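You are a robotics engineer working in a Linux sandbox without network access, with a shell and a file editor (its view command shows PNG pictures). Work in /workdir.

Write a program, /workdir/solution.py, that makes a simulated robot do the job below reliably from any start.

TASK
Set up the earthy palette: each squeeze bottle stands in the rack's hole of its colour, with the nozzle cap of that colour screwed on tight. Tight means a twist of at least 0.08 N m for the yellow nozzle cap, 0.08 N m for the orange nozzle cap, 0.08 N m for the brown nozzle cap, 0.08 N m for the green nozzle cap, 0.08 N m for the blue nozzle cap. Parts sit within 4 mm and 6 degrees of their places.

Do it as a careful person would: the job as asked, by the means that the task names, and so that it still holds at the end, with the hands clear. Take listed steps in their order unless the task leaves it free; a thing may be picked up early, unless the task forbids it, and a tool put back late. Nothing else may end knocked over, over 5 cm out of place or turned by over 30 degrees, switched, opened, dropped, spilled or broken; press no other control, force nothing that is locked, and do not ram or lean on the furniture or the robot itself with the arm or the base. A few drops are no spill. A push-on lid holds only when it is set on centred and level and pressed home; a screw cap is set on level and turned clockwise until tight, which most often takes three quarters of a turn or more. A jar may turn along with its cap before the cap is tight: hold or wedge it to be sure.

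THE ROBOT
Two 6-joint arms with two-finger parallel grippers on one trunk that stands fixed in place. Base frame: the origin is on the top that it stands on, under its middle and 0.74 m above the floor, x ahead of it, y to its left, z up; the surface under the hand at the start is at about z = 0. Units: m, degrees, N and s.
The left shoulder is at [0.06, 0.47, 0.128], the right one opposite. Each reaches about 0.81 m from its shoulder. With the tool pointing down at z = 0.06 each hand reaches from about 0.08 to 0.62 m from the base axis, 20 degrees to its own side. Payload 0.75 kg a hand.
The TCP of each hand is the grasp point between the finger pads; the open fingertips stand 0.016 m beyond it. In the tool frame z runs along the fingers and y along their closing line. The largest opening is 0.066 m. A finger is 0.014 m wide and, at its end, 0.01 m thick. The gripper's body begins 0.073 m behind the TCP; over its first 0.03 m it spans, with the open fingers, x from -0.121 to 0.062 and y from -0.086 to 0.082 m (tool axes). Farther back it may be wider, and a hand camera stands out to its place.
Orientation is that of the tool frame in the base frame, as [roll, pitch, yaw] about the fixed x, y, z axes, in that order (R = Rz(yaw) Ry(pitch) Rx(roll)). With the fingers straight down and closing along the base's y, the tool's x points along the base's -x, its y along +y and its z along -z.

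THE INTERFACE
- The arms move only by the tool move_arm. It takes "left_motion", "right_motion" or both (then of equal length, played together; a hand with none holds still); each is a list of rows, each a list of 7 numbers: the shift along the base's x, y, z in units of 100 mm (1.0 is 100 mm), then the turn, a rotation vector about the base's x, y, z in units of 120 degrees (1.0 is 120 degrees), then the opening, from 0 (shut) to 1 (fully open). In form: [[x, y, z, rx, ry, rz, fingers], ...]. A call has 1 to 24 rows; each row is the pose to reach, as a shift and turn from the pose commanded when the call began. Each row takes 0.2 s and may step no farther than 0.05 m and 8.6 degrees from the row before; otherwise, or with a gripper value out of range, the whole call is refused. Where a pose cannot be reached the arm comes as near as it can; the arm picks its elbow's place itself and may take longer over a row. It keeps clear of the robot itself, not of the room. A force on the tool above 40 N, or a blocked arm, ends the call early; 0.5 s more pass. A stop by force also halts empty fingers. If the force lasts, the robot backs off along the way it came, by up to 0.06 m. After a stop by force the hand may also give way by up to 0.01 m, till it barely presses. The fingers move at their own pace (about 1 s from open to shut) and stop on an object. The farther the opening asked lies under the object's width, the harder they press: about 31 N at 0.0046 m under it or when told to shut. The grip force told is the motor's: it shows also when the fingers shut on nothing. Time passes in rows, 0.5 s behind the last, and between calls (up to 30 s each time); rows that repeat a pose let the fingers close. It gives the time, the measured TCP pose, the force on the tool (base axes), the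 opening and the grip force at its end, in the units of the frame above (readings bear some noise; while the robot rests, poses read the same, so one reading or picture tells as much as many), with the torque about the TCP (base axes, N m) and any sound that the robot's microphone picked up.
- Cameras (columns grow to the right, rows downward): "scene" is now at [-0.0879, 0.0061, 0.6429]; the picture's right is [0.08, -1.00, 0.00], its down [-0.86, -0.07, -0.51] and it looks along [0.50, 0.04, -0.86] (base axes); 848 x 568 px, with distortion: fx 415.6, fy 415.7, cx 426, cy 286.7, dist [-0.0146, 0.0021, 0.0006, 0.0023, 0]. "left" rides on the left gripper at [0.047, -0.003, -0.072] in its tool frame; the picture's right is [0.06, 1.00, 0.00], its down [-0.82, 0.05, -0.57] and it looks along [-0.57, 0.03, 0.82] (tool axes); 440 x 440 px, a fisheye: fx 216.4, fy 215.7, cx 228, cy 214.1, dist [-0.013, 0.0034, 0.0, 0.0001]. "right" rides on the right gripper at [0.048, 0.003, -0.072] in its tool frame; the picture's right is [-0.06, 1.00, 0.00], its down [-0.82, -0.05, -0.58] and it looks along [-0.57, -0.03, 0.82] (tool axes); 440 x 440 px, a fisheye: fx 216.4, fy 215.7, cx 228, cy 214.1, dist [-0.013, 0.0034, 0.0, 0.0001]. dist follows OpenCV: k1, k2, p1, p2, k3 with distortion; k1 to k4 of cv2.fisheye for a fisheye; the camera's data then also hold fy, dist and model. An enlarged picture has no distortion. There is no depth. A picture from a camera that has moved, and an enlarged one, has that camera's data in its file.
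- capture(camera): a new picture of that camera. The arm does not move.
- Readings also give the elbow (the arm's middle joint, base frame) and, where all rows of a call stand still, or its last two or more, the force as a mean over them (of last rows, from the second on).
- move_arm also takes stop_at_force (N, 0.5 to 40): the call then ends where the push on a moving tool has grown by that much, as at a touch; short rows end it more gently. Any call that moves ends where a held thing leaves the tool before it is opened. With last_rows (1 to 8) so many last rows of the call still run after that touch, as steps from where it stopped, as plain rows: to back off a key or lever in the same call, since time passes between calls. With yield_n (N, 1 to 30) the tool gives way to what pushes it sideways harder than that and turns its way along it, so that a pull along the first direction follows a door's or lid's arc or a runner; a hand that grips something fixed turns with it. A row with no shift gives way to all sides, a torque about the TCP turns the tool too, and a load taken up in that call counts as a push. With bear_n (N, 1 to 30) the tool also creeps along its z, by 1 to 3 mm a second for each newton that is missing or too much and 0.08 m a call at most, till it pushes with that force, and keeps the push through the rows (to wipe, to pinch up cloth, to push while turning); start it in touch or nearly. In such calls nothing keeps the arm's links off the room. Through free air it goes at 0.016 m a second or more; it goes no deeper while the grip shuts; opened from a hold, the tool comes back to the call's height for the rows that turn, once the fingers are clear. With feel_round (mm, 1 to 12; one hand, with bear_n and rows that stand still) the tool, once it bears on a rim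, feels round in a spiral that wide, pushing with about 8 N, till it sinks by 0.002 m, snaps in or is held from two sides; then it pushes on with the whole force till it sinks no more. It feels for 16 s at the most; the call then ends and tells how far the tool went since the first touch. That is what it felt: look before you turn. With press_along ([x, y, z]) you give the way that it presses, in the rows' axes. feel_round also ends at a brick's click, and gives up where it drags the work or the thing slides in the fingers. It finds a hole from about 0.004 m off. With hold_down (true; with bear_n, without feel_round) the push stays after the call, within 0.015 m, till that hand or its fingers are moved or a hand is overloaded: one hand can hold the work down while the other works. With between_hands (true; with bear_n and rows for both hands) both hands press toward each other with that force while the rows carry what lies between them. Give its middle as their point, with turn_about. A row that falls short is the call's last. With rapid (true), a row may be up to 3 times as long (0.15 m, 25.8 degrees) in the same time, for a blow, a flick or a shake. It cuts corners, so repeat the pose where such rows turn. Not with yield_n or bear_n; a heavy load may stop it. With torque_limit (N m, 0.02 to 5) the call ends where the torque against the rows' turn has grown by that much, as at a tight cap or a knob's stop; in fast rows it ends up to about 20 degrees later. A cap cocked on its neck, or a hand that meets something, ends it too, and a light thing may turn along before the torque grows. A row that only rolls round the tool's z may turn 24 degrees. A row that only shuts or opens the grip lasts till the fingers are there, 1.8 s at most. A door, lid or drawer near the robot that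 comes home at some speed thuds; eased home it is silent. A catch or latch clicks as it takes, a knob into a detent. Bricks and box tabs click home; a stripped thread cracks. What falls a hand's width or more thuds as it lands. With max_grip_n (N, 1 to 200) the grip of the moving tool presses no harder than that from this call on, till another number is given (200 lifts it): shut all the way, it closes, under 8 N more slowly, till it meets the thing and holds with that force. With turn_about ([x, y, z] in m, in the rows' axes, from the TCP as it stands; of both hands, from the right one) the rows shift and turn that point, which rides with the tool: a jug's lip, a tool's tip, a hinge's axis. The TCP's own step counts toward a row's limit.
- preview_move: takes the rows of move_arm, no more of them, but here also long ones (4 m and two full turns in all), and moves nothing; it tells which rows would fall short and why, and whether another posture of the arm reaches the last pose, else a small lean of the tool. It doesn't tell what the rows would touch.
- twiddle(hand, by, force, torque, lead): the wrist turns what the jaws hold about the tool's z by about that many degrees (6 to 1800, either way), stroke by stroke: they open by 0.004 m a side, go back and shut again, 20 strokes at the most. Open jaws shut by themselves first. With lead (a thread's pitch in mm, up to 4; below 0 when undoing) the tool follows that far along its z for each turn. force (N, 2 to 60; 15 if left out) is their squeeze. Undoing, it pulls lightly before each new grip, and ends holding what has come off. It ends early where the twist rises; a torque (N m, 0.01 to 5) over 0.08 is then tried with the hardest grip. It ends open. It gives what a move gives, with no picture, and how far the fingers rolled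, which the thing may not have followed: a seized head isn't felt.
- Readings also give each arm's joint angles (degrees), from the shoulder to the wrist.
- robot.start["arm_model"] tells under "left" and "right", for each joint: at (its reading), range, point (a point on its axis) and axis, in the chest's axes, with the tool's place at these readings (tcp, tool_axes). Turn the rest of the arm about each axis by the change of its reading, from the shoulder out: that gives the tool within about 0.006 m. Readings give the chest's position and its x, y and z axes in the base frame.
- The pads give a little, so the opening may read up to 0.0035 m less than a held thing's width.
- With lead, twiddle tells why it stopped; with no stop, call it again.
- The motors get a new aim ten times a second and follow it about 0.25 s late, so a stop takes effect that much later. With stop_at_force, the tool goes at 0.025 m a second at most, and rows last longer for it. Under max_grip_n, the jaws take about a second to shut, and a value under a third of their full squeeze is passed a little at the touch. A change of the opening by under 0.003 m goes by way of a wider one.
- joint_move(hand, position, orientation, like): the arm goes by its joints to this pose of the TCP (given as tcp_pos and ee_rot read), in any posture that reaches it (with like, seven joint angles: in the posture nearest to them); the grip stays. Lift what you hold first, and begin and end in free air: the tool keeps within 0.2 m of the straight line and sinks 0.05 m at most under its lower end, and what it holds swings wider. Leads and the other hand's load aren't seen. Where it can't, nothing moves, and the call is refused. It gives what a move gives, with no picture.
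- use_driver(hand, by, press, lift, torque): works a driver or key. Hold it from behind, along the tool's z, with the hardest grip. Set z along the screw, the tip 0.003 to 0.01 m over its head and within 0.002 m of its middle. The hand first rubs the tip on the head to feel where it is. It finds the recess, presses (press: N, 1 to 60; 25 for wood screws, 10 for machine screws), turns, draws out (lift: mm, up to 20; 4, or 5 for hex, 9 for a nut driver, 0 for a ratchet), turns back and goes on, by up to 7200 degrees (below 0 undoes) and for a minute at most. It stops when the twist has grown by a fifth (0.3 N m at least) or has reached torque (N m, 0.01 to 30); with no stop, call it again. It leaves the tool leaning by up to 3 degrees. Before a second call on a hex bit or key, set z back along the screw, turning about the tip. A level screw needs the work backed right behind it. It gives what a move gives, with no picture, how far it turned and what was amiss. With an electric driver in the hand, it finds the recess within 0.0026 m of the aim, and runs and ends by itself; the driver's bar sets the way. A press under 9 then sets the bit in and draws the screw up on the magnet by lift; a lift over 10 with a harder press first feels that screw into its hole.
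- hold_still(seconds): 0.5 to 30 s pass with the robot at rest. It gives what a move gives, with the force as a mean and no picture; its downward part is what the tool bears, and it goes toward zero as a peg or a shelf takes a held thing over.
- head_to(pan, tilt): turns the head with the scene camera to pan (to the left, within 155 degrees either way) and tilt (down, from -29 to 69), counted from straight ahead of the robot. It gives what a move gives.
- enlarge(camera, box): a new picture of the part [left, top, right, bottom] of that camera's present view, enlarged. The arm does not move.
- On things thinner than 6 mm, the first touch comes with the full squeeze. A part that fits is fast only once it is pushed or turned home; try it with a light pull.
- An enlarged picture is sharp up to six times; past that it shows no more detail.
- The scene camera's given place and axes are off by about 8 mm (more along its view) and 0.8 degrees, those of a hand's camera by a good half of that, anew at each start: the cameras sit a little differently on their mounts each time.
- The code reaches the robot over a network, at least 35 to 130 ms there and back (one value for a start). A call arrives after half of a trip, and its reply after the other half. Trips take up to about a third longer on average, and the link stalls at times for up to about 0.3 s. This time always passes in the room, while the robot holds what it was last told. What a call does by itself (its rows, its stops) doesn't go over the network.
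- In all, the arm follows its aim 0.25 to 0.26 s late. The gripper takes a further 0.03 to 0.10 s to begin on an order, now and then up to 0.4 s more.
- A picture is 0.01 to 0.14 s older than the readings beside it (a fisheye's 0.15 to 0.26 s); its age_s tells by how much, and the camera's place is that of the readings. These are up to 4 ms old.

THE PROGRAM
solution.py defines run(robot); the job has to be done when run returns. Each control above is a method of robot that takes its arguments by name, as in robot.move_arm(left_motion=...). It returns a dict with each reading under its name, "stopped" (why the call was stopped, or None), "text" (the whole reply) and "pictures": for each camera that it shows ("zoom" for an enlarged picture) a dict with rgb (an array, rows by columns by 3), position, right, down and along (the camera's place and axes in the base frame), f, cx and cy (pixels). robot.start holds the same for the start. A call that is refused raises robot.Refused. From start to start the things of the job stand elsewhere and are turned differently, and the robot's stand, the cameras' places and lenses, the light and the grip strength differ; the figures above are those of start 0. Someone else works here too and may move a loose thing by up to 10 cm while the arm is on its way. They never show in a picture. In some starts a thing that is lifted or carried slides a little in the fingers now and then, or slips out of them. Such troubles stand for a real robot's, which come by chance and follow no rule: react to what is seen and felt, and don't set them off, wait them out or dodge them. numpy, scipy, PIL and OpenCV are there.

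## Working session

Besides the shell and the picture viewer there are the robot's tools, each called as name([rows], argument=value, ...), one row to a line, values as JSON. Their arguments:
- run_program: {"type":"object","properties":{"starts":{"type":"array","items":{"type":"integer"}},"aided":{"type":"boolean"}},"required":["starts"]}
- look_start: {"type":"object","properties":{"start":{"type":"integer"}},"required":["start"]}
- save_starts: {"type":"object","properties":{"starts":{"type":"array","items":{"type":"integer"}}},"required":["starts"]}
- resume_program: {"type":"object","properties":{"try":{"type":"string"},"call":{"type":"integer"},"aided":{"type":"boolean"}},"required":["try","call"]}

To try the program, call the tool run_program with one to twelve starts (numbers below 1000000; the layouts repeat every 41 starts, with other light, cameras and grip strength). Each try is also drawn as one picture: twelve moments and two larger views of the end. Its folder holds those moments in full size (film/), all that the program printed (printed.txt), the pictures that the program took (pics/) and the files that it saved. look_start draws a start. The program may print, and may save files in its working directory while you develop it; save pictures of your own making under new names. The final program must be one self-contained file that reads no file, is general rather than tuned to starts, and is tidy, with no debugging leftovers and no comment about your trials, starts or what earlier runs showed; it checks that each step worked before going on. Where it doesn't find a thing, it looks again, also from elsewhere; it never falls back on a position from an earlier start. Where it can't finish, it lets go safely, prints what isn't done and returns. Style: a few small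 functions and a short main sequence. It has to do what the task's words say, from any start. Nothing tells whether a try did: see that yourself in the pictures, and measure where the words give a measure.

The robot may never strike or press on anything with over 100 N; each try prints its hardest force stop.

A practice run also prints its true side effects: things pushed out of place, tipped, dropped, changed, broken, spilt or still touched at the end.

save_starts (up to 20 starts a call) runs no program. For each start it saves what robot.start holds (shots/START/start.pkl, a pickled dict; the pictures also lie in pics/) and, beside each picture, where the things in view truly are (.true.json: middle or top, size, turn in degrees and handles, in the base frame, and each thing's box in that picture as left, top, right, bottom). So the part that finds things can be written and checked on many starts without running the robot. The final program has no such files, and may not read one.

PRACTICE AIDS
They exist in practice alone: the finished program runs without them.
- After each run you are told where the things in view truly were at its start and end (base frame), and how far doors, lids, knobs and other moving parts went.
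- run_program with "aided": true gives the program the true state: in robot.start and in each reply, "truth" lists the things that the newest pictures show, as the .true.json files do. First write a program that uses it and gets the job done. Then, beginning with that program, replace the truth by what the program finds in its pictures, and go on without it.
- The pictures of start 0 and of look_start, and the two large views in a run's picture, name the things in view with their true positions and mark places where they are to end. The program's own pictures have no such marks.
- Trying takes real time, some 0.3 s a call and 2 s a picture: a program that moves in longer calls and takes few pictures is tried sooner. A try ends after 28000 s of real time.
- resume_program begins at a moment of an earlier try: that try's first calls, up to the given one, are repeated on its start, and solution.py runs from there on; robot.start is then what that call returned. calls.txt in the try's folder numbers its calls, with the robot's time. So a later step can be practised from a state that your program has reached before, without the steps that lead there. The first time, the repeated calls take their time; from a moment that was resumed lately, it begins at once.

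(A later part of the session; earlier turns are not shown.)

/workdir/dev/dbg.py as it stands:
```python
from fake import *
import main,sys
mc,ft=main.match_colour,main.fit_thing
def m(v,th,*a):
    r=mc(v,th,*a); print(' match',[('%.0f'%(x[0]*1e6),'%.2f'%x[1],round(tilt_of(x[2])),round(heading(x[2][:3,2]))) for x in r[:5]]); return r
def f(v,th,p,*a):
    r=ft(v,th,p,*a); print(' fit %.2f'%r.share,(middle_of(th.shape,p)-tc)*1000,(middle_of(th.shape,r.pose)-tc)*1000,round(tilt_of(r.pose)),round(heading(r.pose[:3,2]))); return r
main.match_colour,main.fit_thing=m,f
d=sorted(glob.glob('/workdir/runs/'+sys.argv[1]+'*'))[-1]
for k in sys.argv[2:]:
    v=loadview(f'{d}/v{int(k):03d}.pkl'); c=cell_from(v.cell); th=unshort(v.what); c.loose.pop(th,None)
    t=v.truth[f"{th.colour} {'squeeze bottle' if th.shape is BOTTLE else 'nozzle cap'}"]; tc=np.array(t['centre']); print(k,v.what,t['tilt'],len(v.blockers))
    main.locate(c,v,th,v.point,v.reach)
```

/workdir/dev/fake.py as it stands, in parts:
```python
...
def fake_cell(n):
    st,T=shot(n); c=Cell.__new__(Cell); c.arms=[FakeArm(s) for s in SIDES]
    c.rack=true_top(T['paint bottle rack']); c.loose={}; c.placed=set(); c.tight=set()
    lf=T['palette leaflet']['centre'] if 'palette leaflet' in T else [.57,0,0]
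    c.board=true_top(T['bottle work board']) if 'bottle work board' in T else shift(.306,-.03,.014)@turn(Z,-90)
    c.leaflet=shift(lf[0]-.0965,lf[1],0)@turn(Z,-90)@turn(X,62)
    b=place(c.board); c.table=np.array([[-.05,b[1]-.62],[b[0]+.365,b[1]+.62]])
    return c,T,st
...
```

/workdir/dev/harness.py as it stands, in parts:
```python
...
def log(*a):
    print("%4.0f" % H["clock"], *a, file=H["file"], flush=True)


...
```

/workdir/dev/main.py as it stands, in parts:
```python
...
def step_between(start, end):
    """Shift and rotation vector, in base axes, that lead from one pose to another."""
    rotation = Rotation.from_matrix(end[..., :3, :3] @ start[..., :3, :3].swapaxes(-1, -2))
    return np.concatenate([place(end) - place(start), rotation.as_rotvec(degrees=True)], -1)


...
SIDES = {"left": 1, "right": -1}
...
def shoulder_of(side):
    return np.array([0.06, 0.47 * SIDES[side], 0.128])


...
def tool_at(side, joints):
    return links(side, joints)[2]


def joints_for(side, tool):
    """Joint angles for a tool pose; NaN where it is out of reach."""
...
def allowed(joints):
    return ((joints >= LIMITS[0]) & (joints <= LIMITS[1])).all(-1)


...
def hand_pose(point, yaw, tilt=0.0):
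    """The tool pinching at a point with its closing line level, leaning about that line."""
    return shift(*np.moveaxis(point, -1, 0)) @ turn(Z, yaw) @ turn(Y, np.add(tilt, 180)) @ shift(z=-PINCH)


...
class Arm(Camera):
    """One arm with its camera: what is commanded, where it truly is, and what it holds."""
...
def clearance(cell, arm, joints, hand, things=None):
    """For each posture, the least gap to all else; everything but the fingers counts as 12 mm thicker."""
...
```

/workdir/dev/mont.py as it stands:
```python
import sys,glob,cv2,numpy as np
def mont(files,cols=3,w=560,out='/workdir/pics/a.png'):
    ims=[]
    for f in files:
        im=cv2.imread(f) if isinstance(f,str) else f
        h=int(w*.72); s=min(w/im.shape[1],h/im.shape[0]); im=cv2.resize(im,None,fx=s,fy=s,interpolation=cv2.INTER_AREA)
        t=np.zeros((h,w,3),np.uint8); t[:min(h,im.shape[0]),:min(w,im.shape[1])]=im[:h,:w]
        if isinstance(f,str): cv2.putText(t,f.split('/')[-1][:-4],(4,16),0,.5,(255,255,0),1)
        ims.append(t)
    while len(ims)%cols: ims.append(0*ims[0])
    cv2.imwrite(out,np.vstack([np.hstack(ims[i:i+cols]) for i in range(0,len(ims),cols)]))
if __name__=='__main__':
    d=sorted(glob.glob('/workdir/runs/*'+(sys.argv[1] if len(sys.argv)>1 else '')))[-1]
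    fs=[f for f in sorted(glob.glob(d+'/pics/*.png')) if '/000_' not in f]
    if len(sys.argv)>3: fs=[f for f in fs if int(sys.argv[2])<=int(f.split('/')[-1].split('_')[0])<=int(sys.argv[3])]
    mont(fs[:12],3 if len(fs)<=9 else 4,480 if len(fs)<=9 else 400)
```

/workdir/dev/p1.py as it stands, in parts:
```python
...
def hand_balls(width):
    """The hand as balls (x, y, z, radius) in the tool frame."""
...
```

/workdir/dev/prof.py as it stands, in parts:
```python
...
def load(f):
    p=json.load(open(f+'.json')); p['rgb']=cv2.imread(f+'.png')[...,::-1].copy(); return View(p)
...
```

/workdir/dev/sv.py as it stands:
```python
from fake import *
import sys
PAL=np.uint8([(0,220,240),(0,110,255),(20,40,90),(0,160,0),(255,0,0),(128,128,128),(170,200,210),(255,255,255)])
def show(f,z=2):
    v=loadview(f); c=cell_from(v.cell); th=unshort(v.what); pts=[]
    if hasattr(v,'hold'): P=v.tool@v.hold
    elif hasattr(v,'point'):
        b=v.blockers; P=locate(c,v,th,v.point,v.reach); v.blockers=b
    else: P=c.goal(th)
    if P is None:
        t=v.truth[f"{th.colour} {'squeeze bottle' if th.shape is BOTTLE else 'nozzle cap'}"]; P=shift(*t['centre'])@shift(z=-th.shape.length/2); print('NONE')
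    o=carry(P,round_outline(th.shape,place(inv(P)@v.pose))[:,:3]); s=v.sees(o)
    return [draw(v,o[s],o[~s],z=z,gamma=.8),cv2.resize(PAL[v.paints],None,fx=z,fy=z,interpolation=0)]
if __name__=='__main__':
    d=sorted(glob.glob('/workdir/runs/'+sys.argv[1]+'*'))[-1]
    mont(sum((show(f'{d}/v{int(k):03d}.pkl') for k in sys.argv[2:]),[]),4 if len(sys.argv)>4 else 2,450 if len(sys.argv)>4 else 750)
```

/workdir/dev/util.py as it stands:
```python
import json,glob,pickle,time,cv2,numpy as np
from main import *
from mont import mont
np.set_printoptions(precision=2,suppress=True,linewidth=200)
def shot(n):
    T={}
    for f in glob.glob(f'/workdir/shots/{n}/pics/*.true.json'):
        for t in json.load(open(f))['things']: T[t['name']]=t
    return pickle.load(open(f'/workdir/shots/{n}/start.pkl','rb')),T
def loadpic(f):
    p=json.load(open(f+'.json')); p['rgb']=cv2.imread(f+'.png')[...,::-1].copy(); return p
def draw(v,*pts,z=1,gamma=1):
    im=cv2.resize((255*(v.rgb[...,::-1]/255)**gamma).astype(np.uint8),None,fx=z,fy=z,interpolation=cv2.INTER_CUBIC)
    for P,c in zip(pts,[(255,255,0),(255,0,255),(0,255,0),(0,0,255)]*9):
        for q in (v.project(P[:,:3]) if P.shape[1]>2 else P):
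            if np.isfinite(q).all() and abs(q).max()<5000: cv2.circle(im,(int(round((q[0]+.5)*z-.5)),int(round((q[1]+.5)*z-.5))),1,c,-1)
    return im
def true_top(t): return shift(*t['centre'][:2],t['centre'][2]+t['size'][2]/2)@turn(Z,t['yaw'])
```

```bash
cd /workdir && tail -n +18 runs/028_start15/log.txt | cut -c1-200 | head -60
```

```text
 115   locate grC [-1.7  0.8  1.4] tilt 0/0 v023
 115   locate blC [-2.1  0.1  1.3] tilt 0/0 v024
 115    in place blB False v025
 115 SWEEP ['blB']
 133   locate blB NONE v026
 136   locate blB [1.3 1.7 1.7] tilt 0/0 v027
 140 MOVE yeB left cost 2.1 home tilt 0 real 229
 144   locate yeB [ 1.5  0.5 -1.3] tilt 0/0 v028
 153    hold [ 1.2 -0.3  0.1] tilt 1/0 pinch [-0.4 -0.5  6. ] [ -0.1   0.1 -57.3] v029
 160    sink True [-0.3 -0.5 -0.5] 
 166   locate blB NONE v030
 166 MOVE orB left cost 2.3 home tilt 0 real 276
 172   locate orB [0.5 1.7 1.4] tilt 0/0 v031
 182    hold [1.  0.5 0.1] tilt 0/0 pinch [-1.1 -0.3  7.9] [  0.8   0.  -57.3] v032
 189    sink True [ 0.7 -1.2 -0.1] 
 195   locate blB NONE v033
 195 MOVE brB left cost 2.4 home tilt 10 real 325
 201   locate brB [ 1.7 -0.1 -0.2] tilt 0/0 v034
 212    hold [ 1.3 -0.   0.3] tilt 0/0 pinch [ 0.1 -0.3  8.6] [ -9.7  -0.2 -56.5] v035
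 221    sink True [ 0.4  0.1 -1. ] 
 228   locate blB NONE v036
 228 MOVE blB right cost 3.0 home tilt 20 real 377
 236   locate blB [-0.8  0.8 -0.9] tilt 0/0 v037
 248    hold [-0.4  0.3 -0.1] tilt 1/1 pinch [-1.   3.3  4.2] [-18.8   0.3 -54.1] v038
 255    sink True [ 0.2  0.5 -0.6] 
 262 MOVE grB left cost 4.4 home tilt 10 real 426
 270   locate grB [ 0.6 -0.3 -0.5] tilt 0/0 v039
 273 SHORT ["left hand out of reach, approached as far as the arm can: row 3 (row 3: the arm would meet the robot's body; short by 0.008 m and 0.0 degrees)"]
 274 SHORT ["left hand out of reach, approached as far as the arm can: row 1 (row 1: the arm would meet the robot's body; short by 0.013 m and 1.0 degrees)"]
 274 SHORT ["left hand out of reach, approached as far as the arm can: row 1 (row 1: the arm would meet the robot's body; short by 0.012 m and 1.0 degrees)"]
 282 SHORT ['left hand out of reach, approached as far as the arm can: row 14 (row 14: the arm is stretched; short by 0.008 m and 1.0 degrees)']
 282    hold [ 0.4  3.7 17.2] tilt 4/9 pinch [10.1  0.1 14.7] [  1.7   1.6 -57.3] v040
 282 RECOVER <run_path>.Setback: the green bottle cannot be put down as it is held
 284 SHORT ['left hand out of reach, approached as far as the arm can: row 1 (row 1: the arm is stretched; short by 0.023 m and 3.0 degrees)']
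 287 MOVE grB left cost 3.4 [175.   0.  14.] tilt 0 real 473
 297 RECOVER <run_path>.Setback: the green bottle does not sit well in the fingers
 305 MOVE grB left cost 3.4 [175.   0.  14.] tilt 0 real 517
 315 RECOVER <run_path>.Setback: the green bottle does not sit well in the fingers
 323 MOVE grB left cost 3.4 [175.   0.  14.] tilt 0 real 561
 332 RECOVER <run_path>.Setback: the green bottle does not sit well in the fingers
 341 MOVE grB left cost 3.4 [175.   0.  14.] tilt 0 real 605
 351 RECOVER <run_path>.Setback: the green bottle does not sit well in the fingers
 359 MOVE grB left cost 3.4 [175.   0.  14.] tilt 0 real 645
 366 SOUND ['heard: thud']
 366 RECOVER <run_path>.Setback: the left arm was stopped: stopped in row 8 (left hand): the held thing left the tool; the commanded pose is now the measured one
 366 Traceback (most recent call last):
  File "solution.py", line 1325, in run
    if setbacks > 20 or not next_step(cell):
                            ~~~~~~~~~^^^^^^
  File "solution.py", line 1309, in next_step
    carry_out(cell, move)
    ~~~~~~~~~^^^^^^^^^^^^
  File "solution.py", line 1393, in outer
    r = inner(*a, **k)
  File "solution.py", line 1218, in carry_out
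    (fit_in if np.allclose(move.target, cell.goal(move.thing)) else set_down)(cell, move)
    ~~~~~~~~~~~~~~~~~~~~~~~~~~~~~~~~~~~~~~~~~~~~~~~~~~~~~~~~~~~~~~~~~~~~~~~~~^^^^^^^^^^^^
  File "solution.py", line 1161, in set_down
    check_hold(arm, hover_over(cell, arm, tool))
                    ~~~~~~~~~~^^^^^^^^^^^^^^^^^
```

```bash
cd /workdir/dev && python dbg.py 028 30 26; python sv.py 028 30 40 39; ls ../runs/028_start15/pics | tail -12; tail -n +50 ../runs/028_start15/calls.txt | head -3 | cut -c1-300; cd ..; python - <<'E'
import sys,glob; sys.path.insert(0,'dev')
from mont import *
a=cv2.imread('pics/a.png'); fs=[f for f in sorted(glob.glob('runs/028_start15/pics/*left.png'))][-4:]
b=np.hstack([cv2.resize(cv2.imread(f),(450,450)) for f in fs]); cv2.imwrite('pics/a.png',np.vstack([a,b]))
E
```

```text
30 blB 0 65
 match [('480', '0.25', 0, 0), ('77', '0.03', 90, -150), ('66', '0.02', 90, 30), ('55', '0.02', 90, -135), ('36', '0.01', 90, 45)]
 fit 0.14 [20.91  9.52  0.  ] [21.88  8.5   1.15] 1 -8
26 blB 0 93
 match [('1551', '0.70', 0, 0), ('1397', '0.60', 90, 15), ('1348', '0.54', 90, -165), ('1265', '0.54', 90, 0), ('1239', '0.49', 90, 180)]
 fit 0.35 [ 0.15 -0.68  0.  ] [ 0.55 -1.44  0.73] 1 148
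 fit 0.14 [  0.37  -1.75 -31.2 ] [  0.45  -1.61 -31.95] 89 15
 fit 0.17 [-42.28 -10.92 -45.2 ] [-41.36 -10.75 -44.91] 91 -166
NONE
191_left.json
191_left.png
197_scene.json
197_scene.png
199_left.json
199_left.png
205_scene.json
205_scene.png
207_left.json
207_left.png
212_scene.json
212_scene.png
50 125.8 s enlarge
51 126.8 s enlarge
52 127.8 s enlarge
```

View /workdir/pics/a.png

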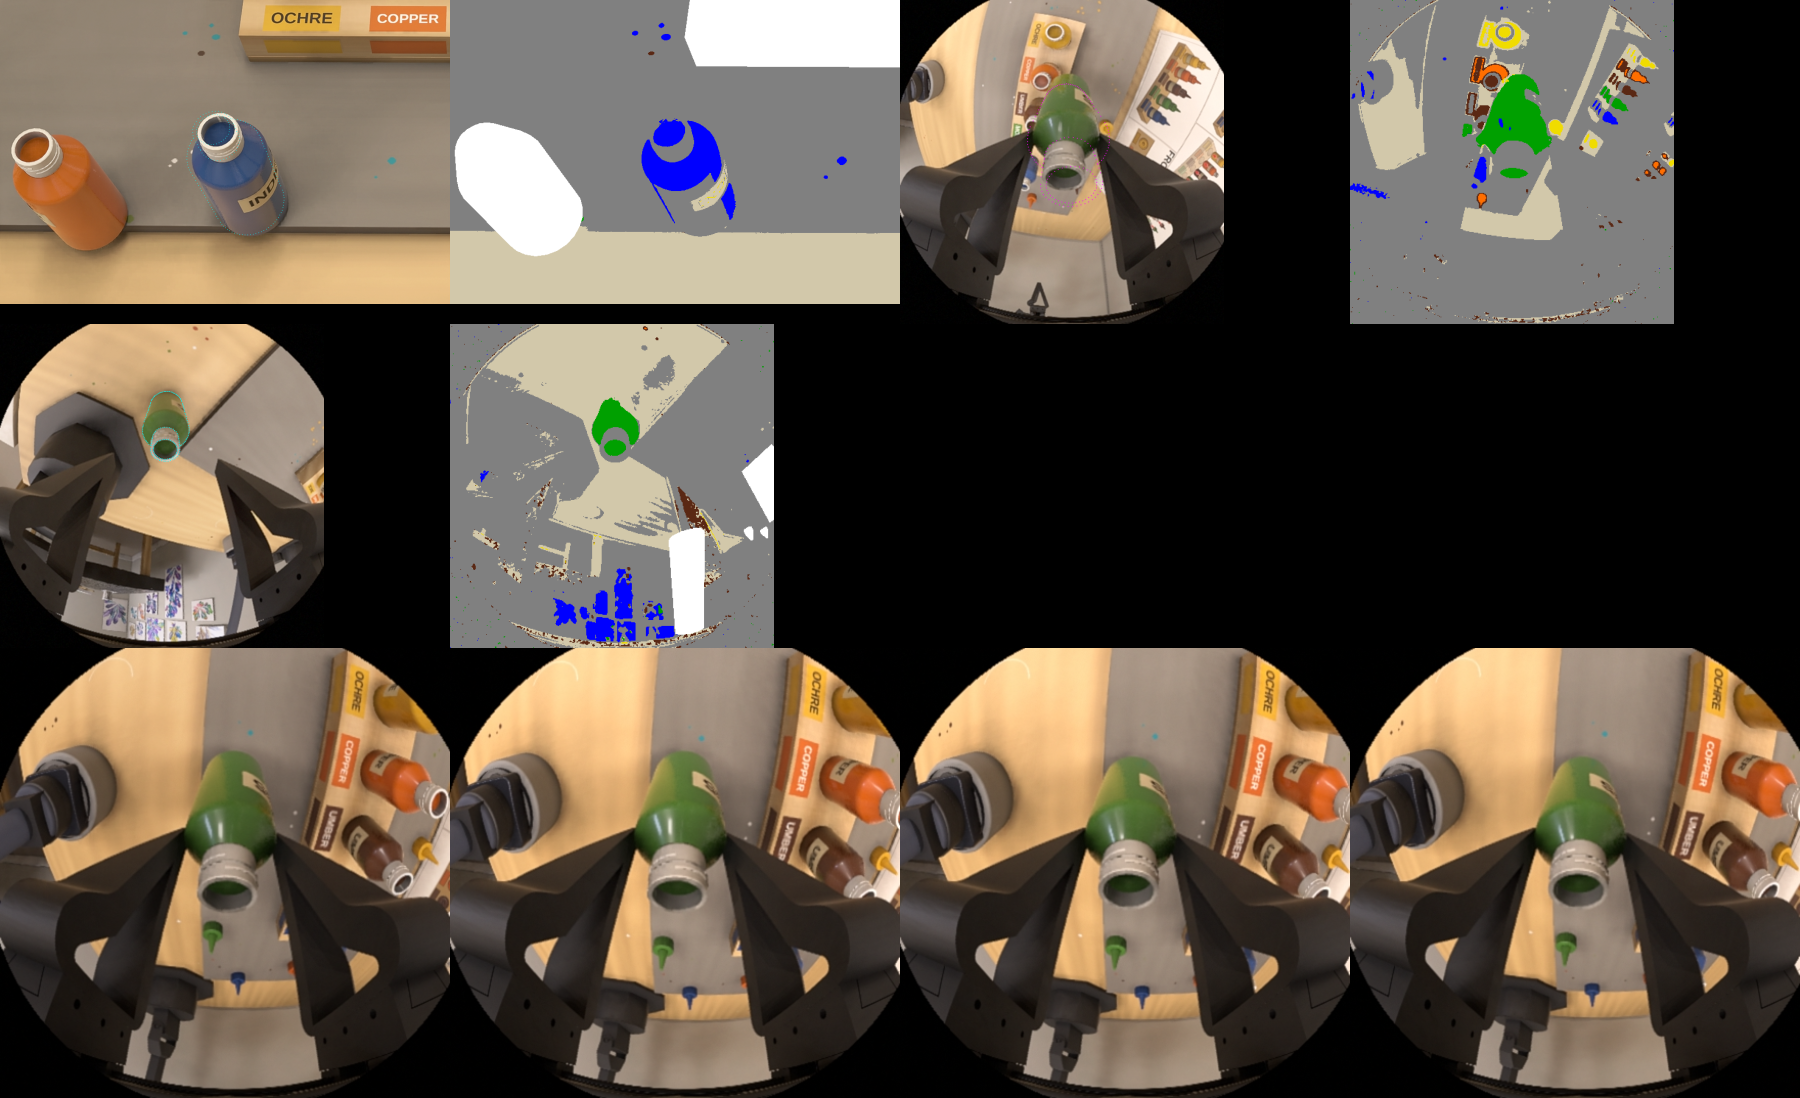

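```bash
cd /workdir
cat > solution.py <<'E'
import sys,time,pickle; sys.path.insert(0,'/workdir/dev')
from main import *
def run(robot):
    t0=time.time(); arms=[Arm(robot,s) for s in SIDES]; rng=np.random.default_rng(int(t0)%1000); out=[]
    for k in range(120):
        arm=arms[k%2]; Q=[]
        while len(Q)<1:
            if k%4<2: a=np.radians(rng.uniform(-110,40)*SIDES[arm.side]); r=rng.uniform(.1,.24); p=shoulder_of(arm.side)*[1,1,0]+[r*np.cos(a),r*np.sin(a),rng.uniform(.01,.14)]; d=-np.array([np.cos(a),np.sin(a),0]); 
            else: a=np.radians(rng.uniform(-20,100)*SIDES[arm.side]); r=.09; p=np.array([r*np.cos(a),r*np.sin(a),rng.uniform(.01,.14)]); d=-np.array([np.cos(a),np.sin(a),0])
            p=p*[0,0,1]+(shoulder_of(arm.side)*[1,1,0] if k%4<2 else 0)-d*np.linspace(.29,.07,12)[:,None]
            q=joints_for(arm.side,hand_pose(p,rng.uniform(0,360),rng.uniform(-50,50)*(rng.random()<.7)))
            n=np.cumprod(allowed(q)).sum()
            if n>=7: Q=q[:n]
        steps=step_between(tool_at(arm.side,arm.command),tool_at(arm.side,Q))
        try: r=robot.preview_move(**{arm.side+'_motion':np.c_[steps*np.repeat([10,1/120],3),np.full(len(Q),.9)].tolist()}); out.append((arm.side,Q,r['text']))
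        except robot.Refused as e: out.append((arm.side,Q,'REF'+str(e)))
    pickle.dump(out,open('prev.pkl','wb')); print(int(t0)%10000,int(time.time())%10000)
E
```

```text
(no output)
```

run_program(starts=[15,13], aided=true)

```text
start 15: the program ran to its end; ended at 11 s after 122 calls; force stops 0; side effects: none; picture: runs/029_start15/film.png
truly, at the start (base frame, m): paint bottle rack middle [0.294, -0.021, 0.031], turned -91.0 degrees; yellow squeeze bottle middle [0.344, 0.29, 0.065], turned -134.0 degrees; orange squeeze bottle middle [0.153, 0.223, 0.065], turned -176.0 degrees; brown squeeze bottle middle [0.406, 0.087, 0.065], turned -61.0 degrees; green squeeze bottle middle [0.197, 0.4, 0.051], turned 36.0 degrees; blue squeeze bottle middle [0.161, 0.131, 0.065], turned -8.0 degrees; yellow nozzle cap middle [0.439, -0.037, 0.037], turned 60.0 degrees; orange nozzle cap middle [0.316, -0.312, 0.037], turned -153.0 degrees; brown nozzle cap middle [0.428, -0.215, 0.037], turned 148.0 degrees; green nozzle cap middle [0.162, -0.204, 0.037], turned 66.0 degrees; blue nozzle cap middle [0.212, -0.359, 0.037], turned 37.0 degrees; bottle work board middle [0.301, -0.021, 0.007], turned -91.0 degrees; palette leaflet middle [0.577, -0.002, 0.133], turned -90.0 degrees
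truly, at the end (base frame, m): paint bottle rack middle [0.294, -0.021, 0.031], turned -91.0 degrees; yellow squeeze bottle middle [0.344, 0.29, 0.065], turned -134.0 degrees; orange squeeze bottle middle [0.153, 0.223, 0.065], turned -176.0 degrees; brown squeeze bottle middle [0.406, 0.087, 0.065], turned -61.0 degrees; green squeeze bottle middle [0.197, 0.4, 0.051], turned 36.0 degrees; blue squeeze bottle middle [0.161, 0.131, 0.065], turned -8.0 degrees; yellow nozzle cap middle [0.439, -0.037, 0.037], turned 60.0 degrees; orange nozzle cap middle [0.316, -0.312, 0.037], turned -153.0 degrees; brown nozzle cap middle [0.428, -0.215, 0.037], turned 148.0 degrees; green nozzle cap middle [0.162, -0.204, 0.037], turned 66.0 degrees; blue nozzle cap middle [0.212, -0.359, 0.037], turned 37.0 degrees
5722 5779

start 13: the program ran to its end; ended at 17 s after 122 calls; force stops 0; side effects: none; picture: runs/029_start13/film.png
truly, at the start (base frame, m): paint bottle rack middle [0.302, -0.002, 0.031], turned -90.0 degrees; yellow squeeze bottle middle [0.364, 0.298, 0.065], turned 46.0 degrees; orange squeeze bottle middle [0.084, 0.275, 0.02], turned -89.0 degrees; brown squeeze bottle middle [0.072, 0.13, 0.02], turned 90.0 degrees; green squeeze bottle middle [0.248, 0.359, 0.065], turned 15.0 degrees; blue squeeze bottle middle [0.39, 0.193, 0.065], turned 136.0 degrees; yellow nozzle cap middle [0.237, -0.418, 0.014], turned -4.0 degrees; orange nozzle cap middle [0.121, -0.184, 0.023], turned 112.0 degrees; brown nozzle cap middle [0.459, -0.279, 0.037], turned 0.0 degrees; green nozzle cap middle [0.174, -0.309, 0.037], turned -133.0 degrees; blue nozzle cap middle [0.324, -0.404, 0.023], turned -145.0 degrees; bottle work board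 middle [0.309, -0.002, 0.007], turned -90.0 degrees; palette leaflet middle [0.577, -0.002, 0.133], turned -90.0 degrees
truly, at the end (base frame, m): paint bottle rack middle [0.302, -0.002, 0.031], turned -90.0 degrees; yellow squeeze bottle middle [0.364, 0.298, 0.065], turned 46.0 degrees; orange squeeze bottle middle [0.084, 0.275, 0.02], turned -89.0 degrees; brown squeeze bottle middle [0.072, 0.13, 0.02], turned 90.0 degrees; green squeeze bottle middle [0.248, 0.359, 0.065], turned 15.0 degrees; blue squeeze bottle middle [0.39, 0.193, 0.065], turned 136.0 degrees; yellow nozzle cap middle [0.237, -0.418, 0.014], turned -4.0 degrees; orange nozzle cap middle [0.121, -0.184, 0.023], turned 112.0 degrees; brown nozzle cap middle [0.459, -0.279, 0.037], turned 0.0 degrees; green nozzle cap middle [0.174, -0.309, 0.037], turned -133.0 degrees; blue nozzle cap middle [0.324, -0.404, 0.023], turned -145.0 degrees
5722 5786
```

```bash
cd /workdir/dev && cat > t8.py <<'E'
from fake import *
import re
out=pickle.load(open('../runs/029_start15/prev.pkl','rb'))
for o in out[:4]: print(o[2][:420].replace('\n','|'))
c,T,st=fake_cell(15); c.boxes=lambda:[]
R=[]
for k,(side,Q,text) in enumerate(out):
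    arm=c.arms[side=='right']; g=clearance(c,arm,Q,hand_balls(.06))*1000
    m=[int(x) for x in re.findall(r'row (\d+): the arm would meet',text)]
    f=min(m)-1 if m else len(Q)
    R.append((k%4<2,g[f-1] if f else 999,g[f] if f<len(Q) else -999,k,f,Q[min(f,len(Q)-1)]))
for base in (1,0):
    print('base' if base else 'mast'); print(' '.join('%d:%.0f/%.0f'%(r[3],r[1],r[2]) for r in sorted(R,key=lambda r:-r[2]) if r[0]==base))
E
python t8.py
```

```text
left hand would fall short: row 8, 9, 10, 11, 12 (row 8: the arm would meet the robot's body; short by 0.006 m and 0.0 degrees; no clear posture reaches the last pose from here)
right hand would fall short: row 8, 9, 10, 11 (row 8: the arm would meet the robot's body; short by 0.014 m and 0.0 degrees; no clear posture reaches the last pose from here)
every row is in reach
every row is in reach
base
57:41/28 5:38/20 93:35/18 17:35/17 9:33/15 85:26/15 100:29/13 1:30/13 44:31/12 76:29/11 33:28/9 72:28/8 16:25/7 60:26/7 96:25/7 104:17/6 77:21/5 89:17/2 12:21/2 29:20/1 105:18/-0 113:16/-2 36:16/-3 92:7/-5 41:11/-8 97:10/-9 32:6/-11 45:8/-12 80:6/-13 28:6/-14 69:2/-16 101:3/-16 48:2/-17 21:-4/-17 108:2/-17 84:1/-17 68:3/-17 109:-2/-19 88:-9/-20 0:-3/-21 56:-2/-21 73:-8/-23 4:-5/-23 20:-6/-24 81:-6/-26 65:-14/-27 116:-16/-29 24:-14/-34 52:-23/-35 64:999/-36 8:-7/-999 13:-14/-999 25:-35/-999 37:-7/-999 40:-40/-999 49:-22/-999 53:-34/-999 61:-11/-999 112:-71/-999 117:-17/-999
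mast
34:30/13 74:19/3 50:19/0 59:999/-4 18:-4/-15 95:3/-16 46:-3/-22 98:-9/-23 54:-9/-25 38:-9/-26 110:-26/-27 42:-10/-28 114:-12/-30 75:-13/-30 111:-16/-30 58:-15/-32 23:-17/-32 30:-19/-33 51:-24/-33 15:-21/-34 118:-15/-35 22:-21/-36 14:-21/-36 27:-19/-39 83:-27/-42 103:-28/-45 67:-29/-46 86:-27/-46 91:-27/-47 115:-30/-48 7:-39/-51 63:-33/-53 6:-41/-56 119:-41/-57 2:-24/-999 3:-6/-999 10:-12/-999 11:-25/-999 19:-29/-999 26:-11/-999 31:-33/-999 35:12/-999 39:6/-999 43:-45/-999 47:24/-999 55:-58/-999 62:-31/-999 66:-24/-999 70:-12/-999 71:-26/-999 78:-5/-999 79:-12/-999 82:23/-999 87:-11/-999 90:-31/-999 94:-20/-999 99:-8/-999 102:-22/-999 106:-36/-999 107:-43/-999
```

```bash
cd /workdir; ls dev; wc -l dev/p*.py
```

```text
__pycache__
an1.py
an2.py
an3.py
an4.py
an5.py
an6.py
build.py
cal13.pkl
cal15.pkl
cols.pkl
dbg.py
exp1.py
fake.py
fitdims.py
harness.py
kin.py
main.py
mo.py
mo2.py
mo3.py
mont.py
p1.py
p2.py
p3.py
p4.py
p5.py
p6.py
p7.py
p8.py
p9.py
prof.py
reach.py
sv.py
sv2.py
t1.py
t2.py
t3.py
t4.py
t5.py
t6.out
t6.py
t7.py
t8.py
util.py
vis.py
x13.pkl
x15.pkl
  187 dev/p1.py
  160 dev/p2.py
   85 dev/p3.py
  171 dev/p4.py
  183 dev/p5.py
  121 dev/p6.py
  174 dev/p7.py
  199 dev/p8.py
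   52 dev/p9.py
   22 dev/prof.py
 1354 total
```

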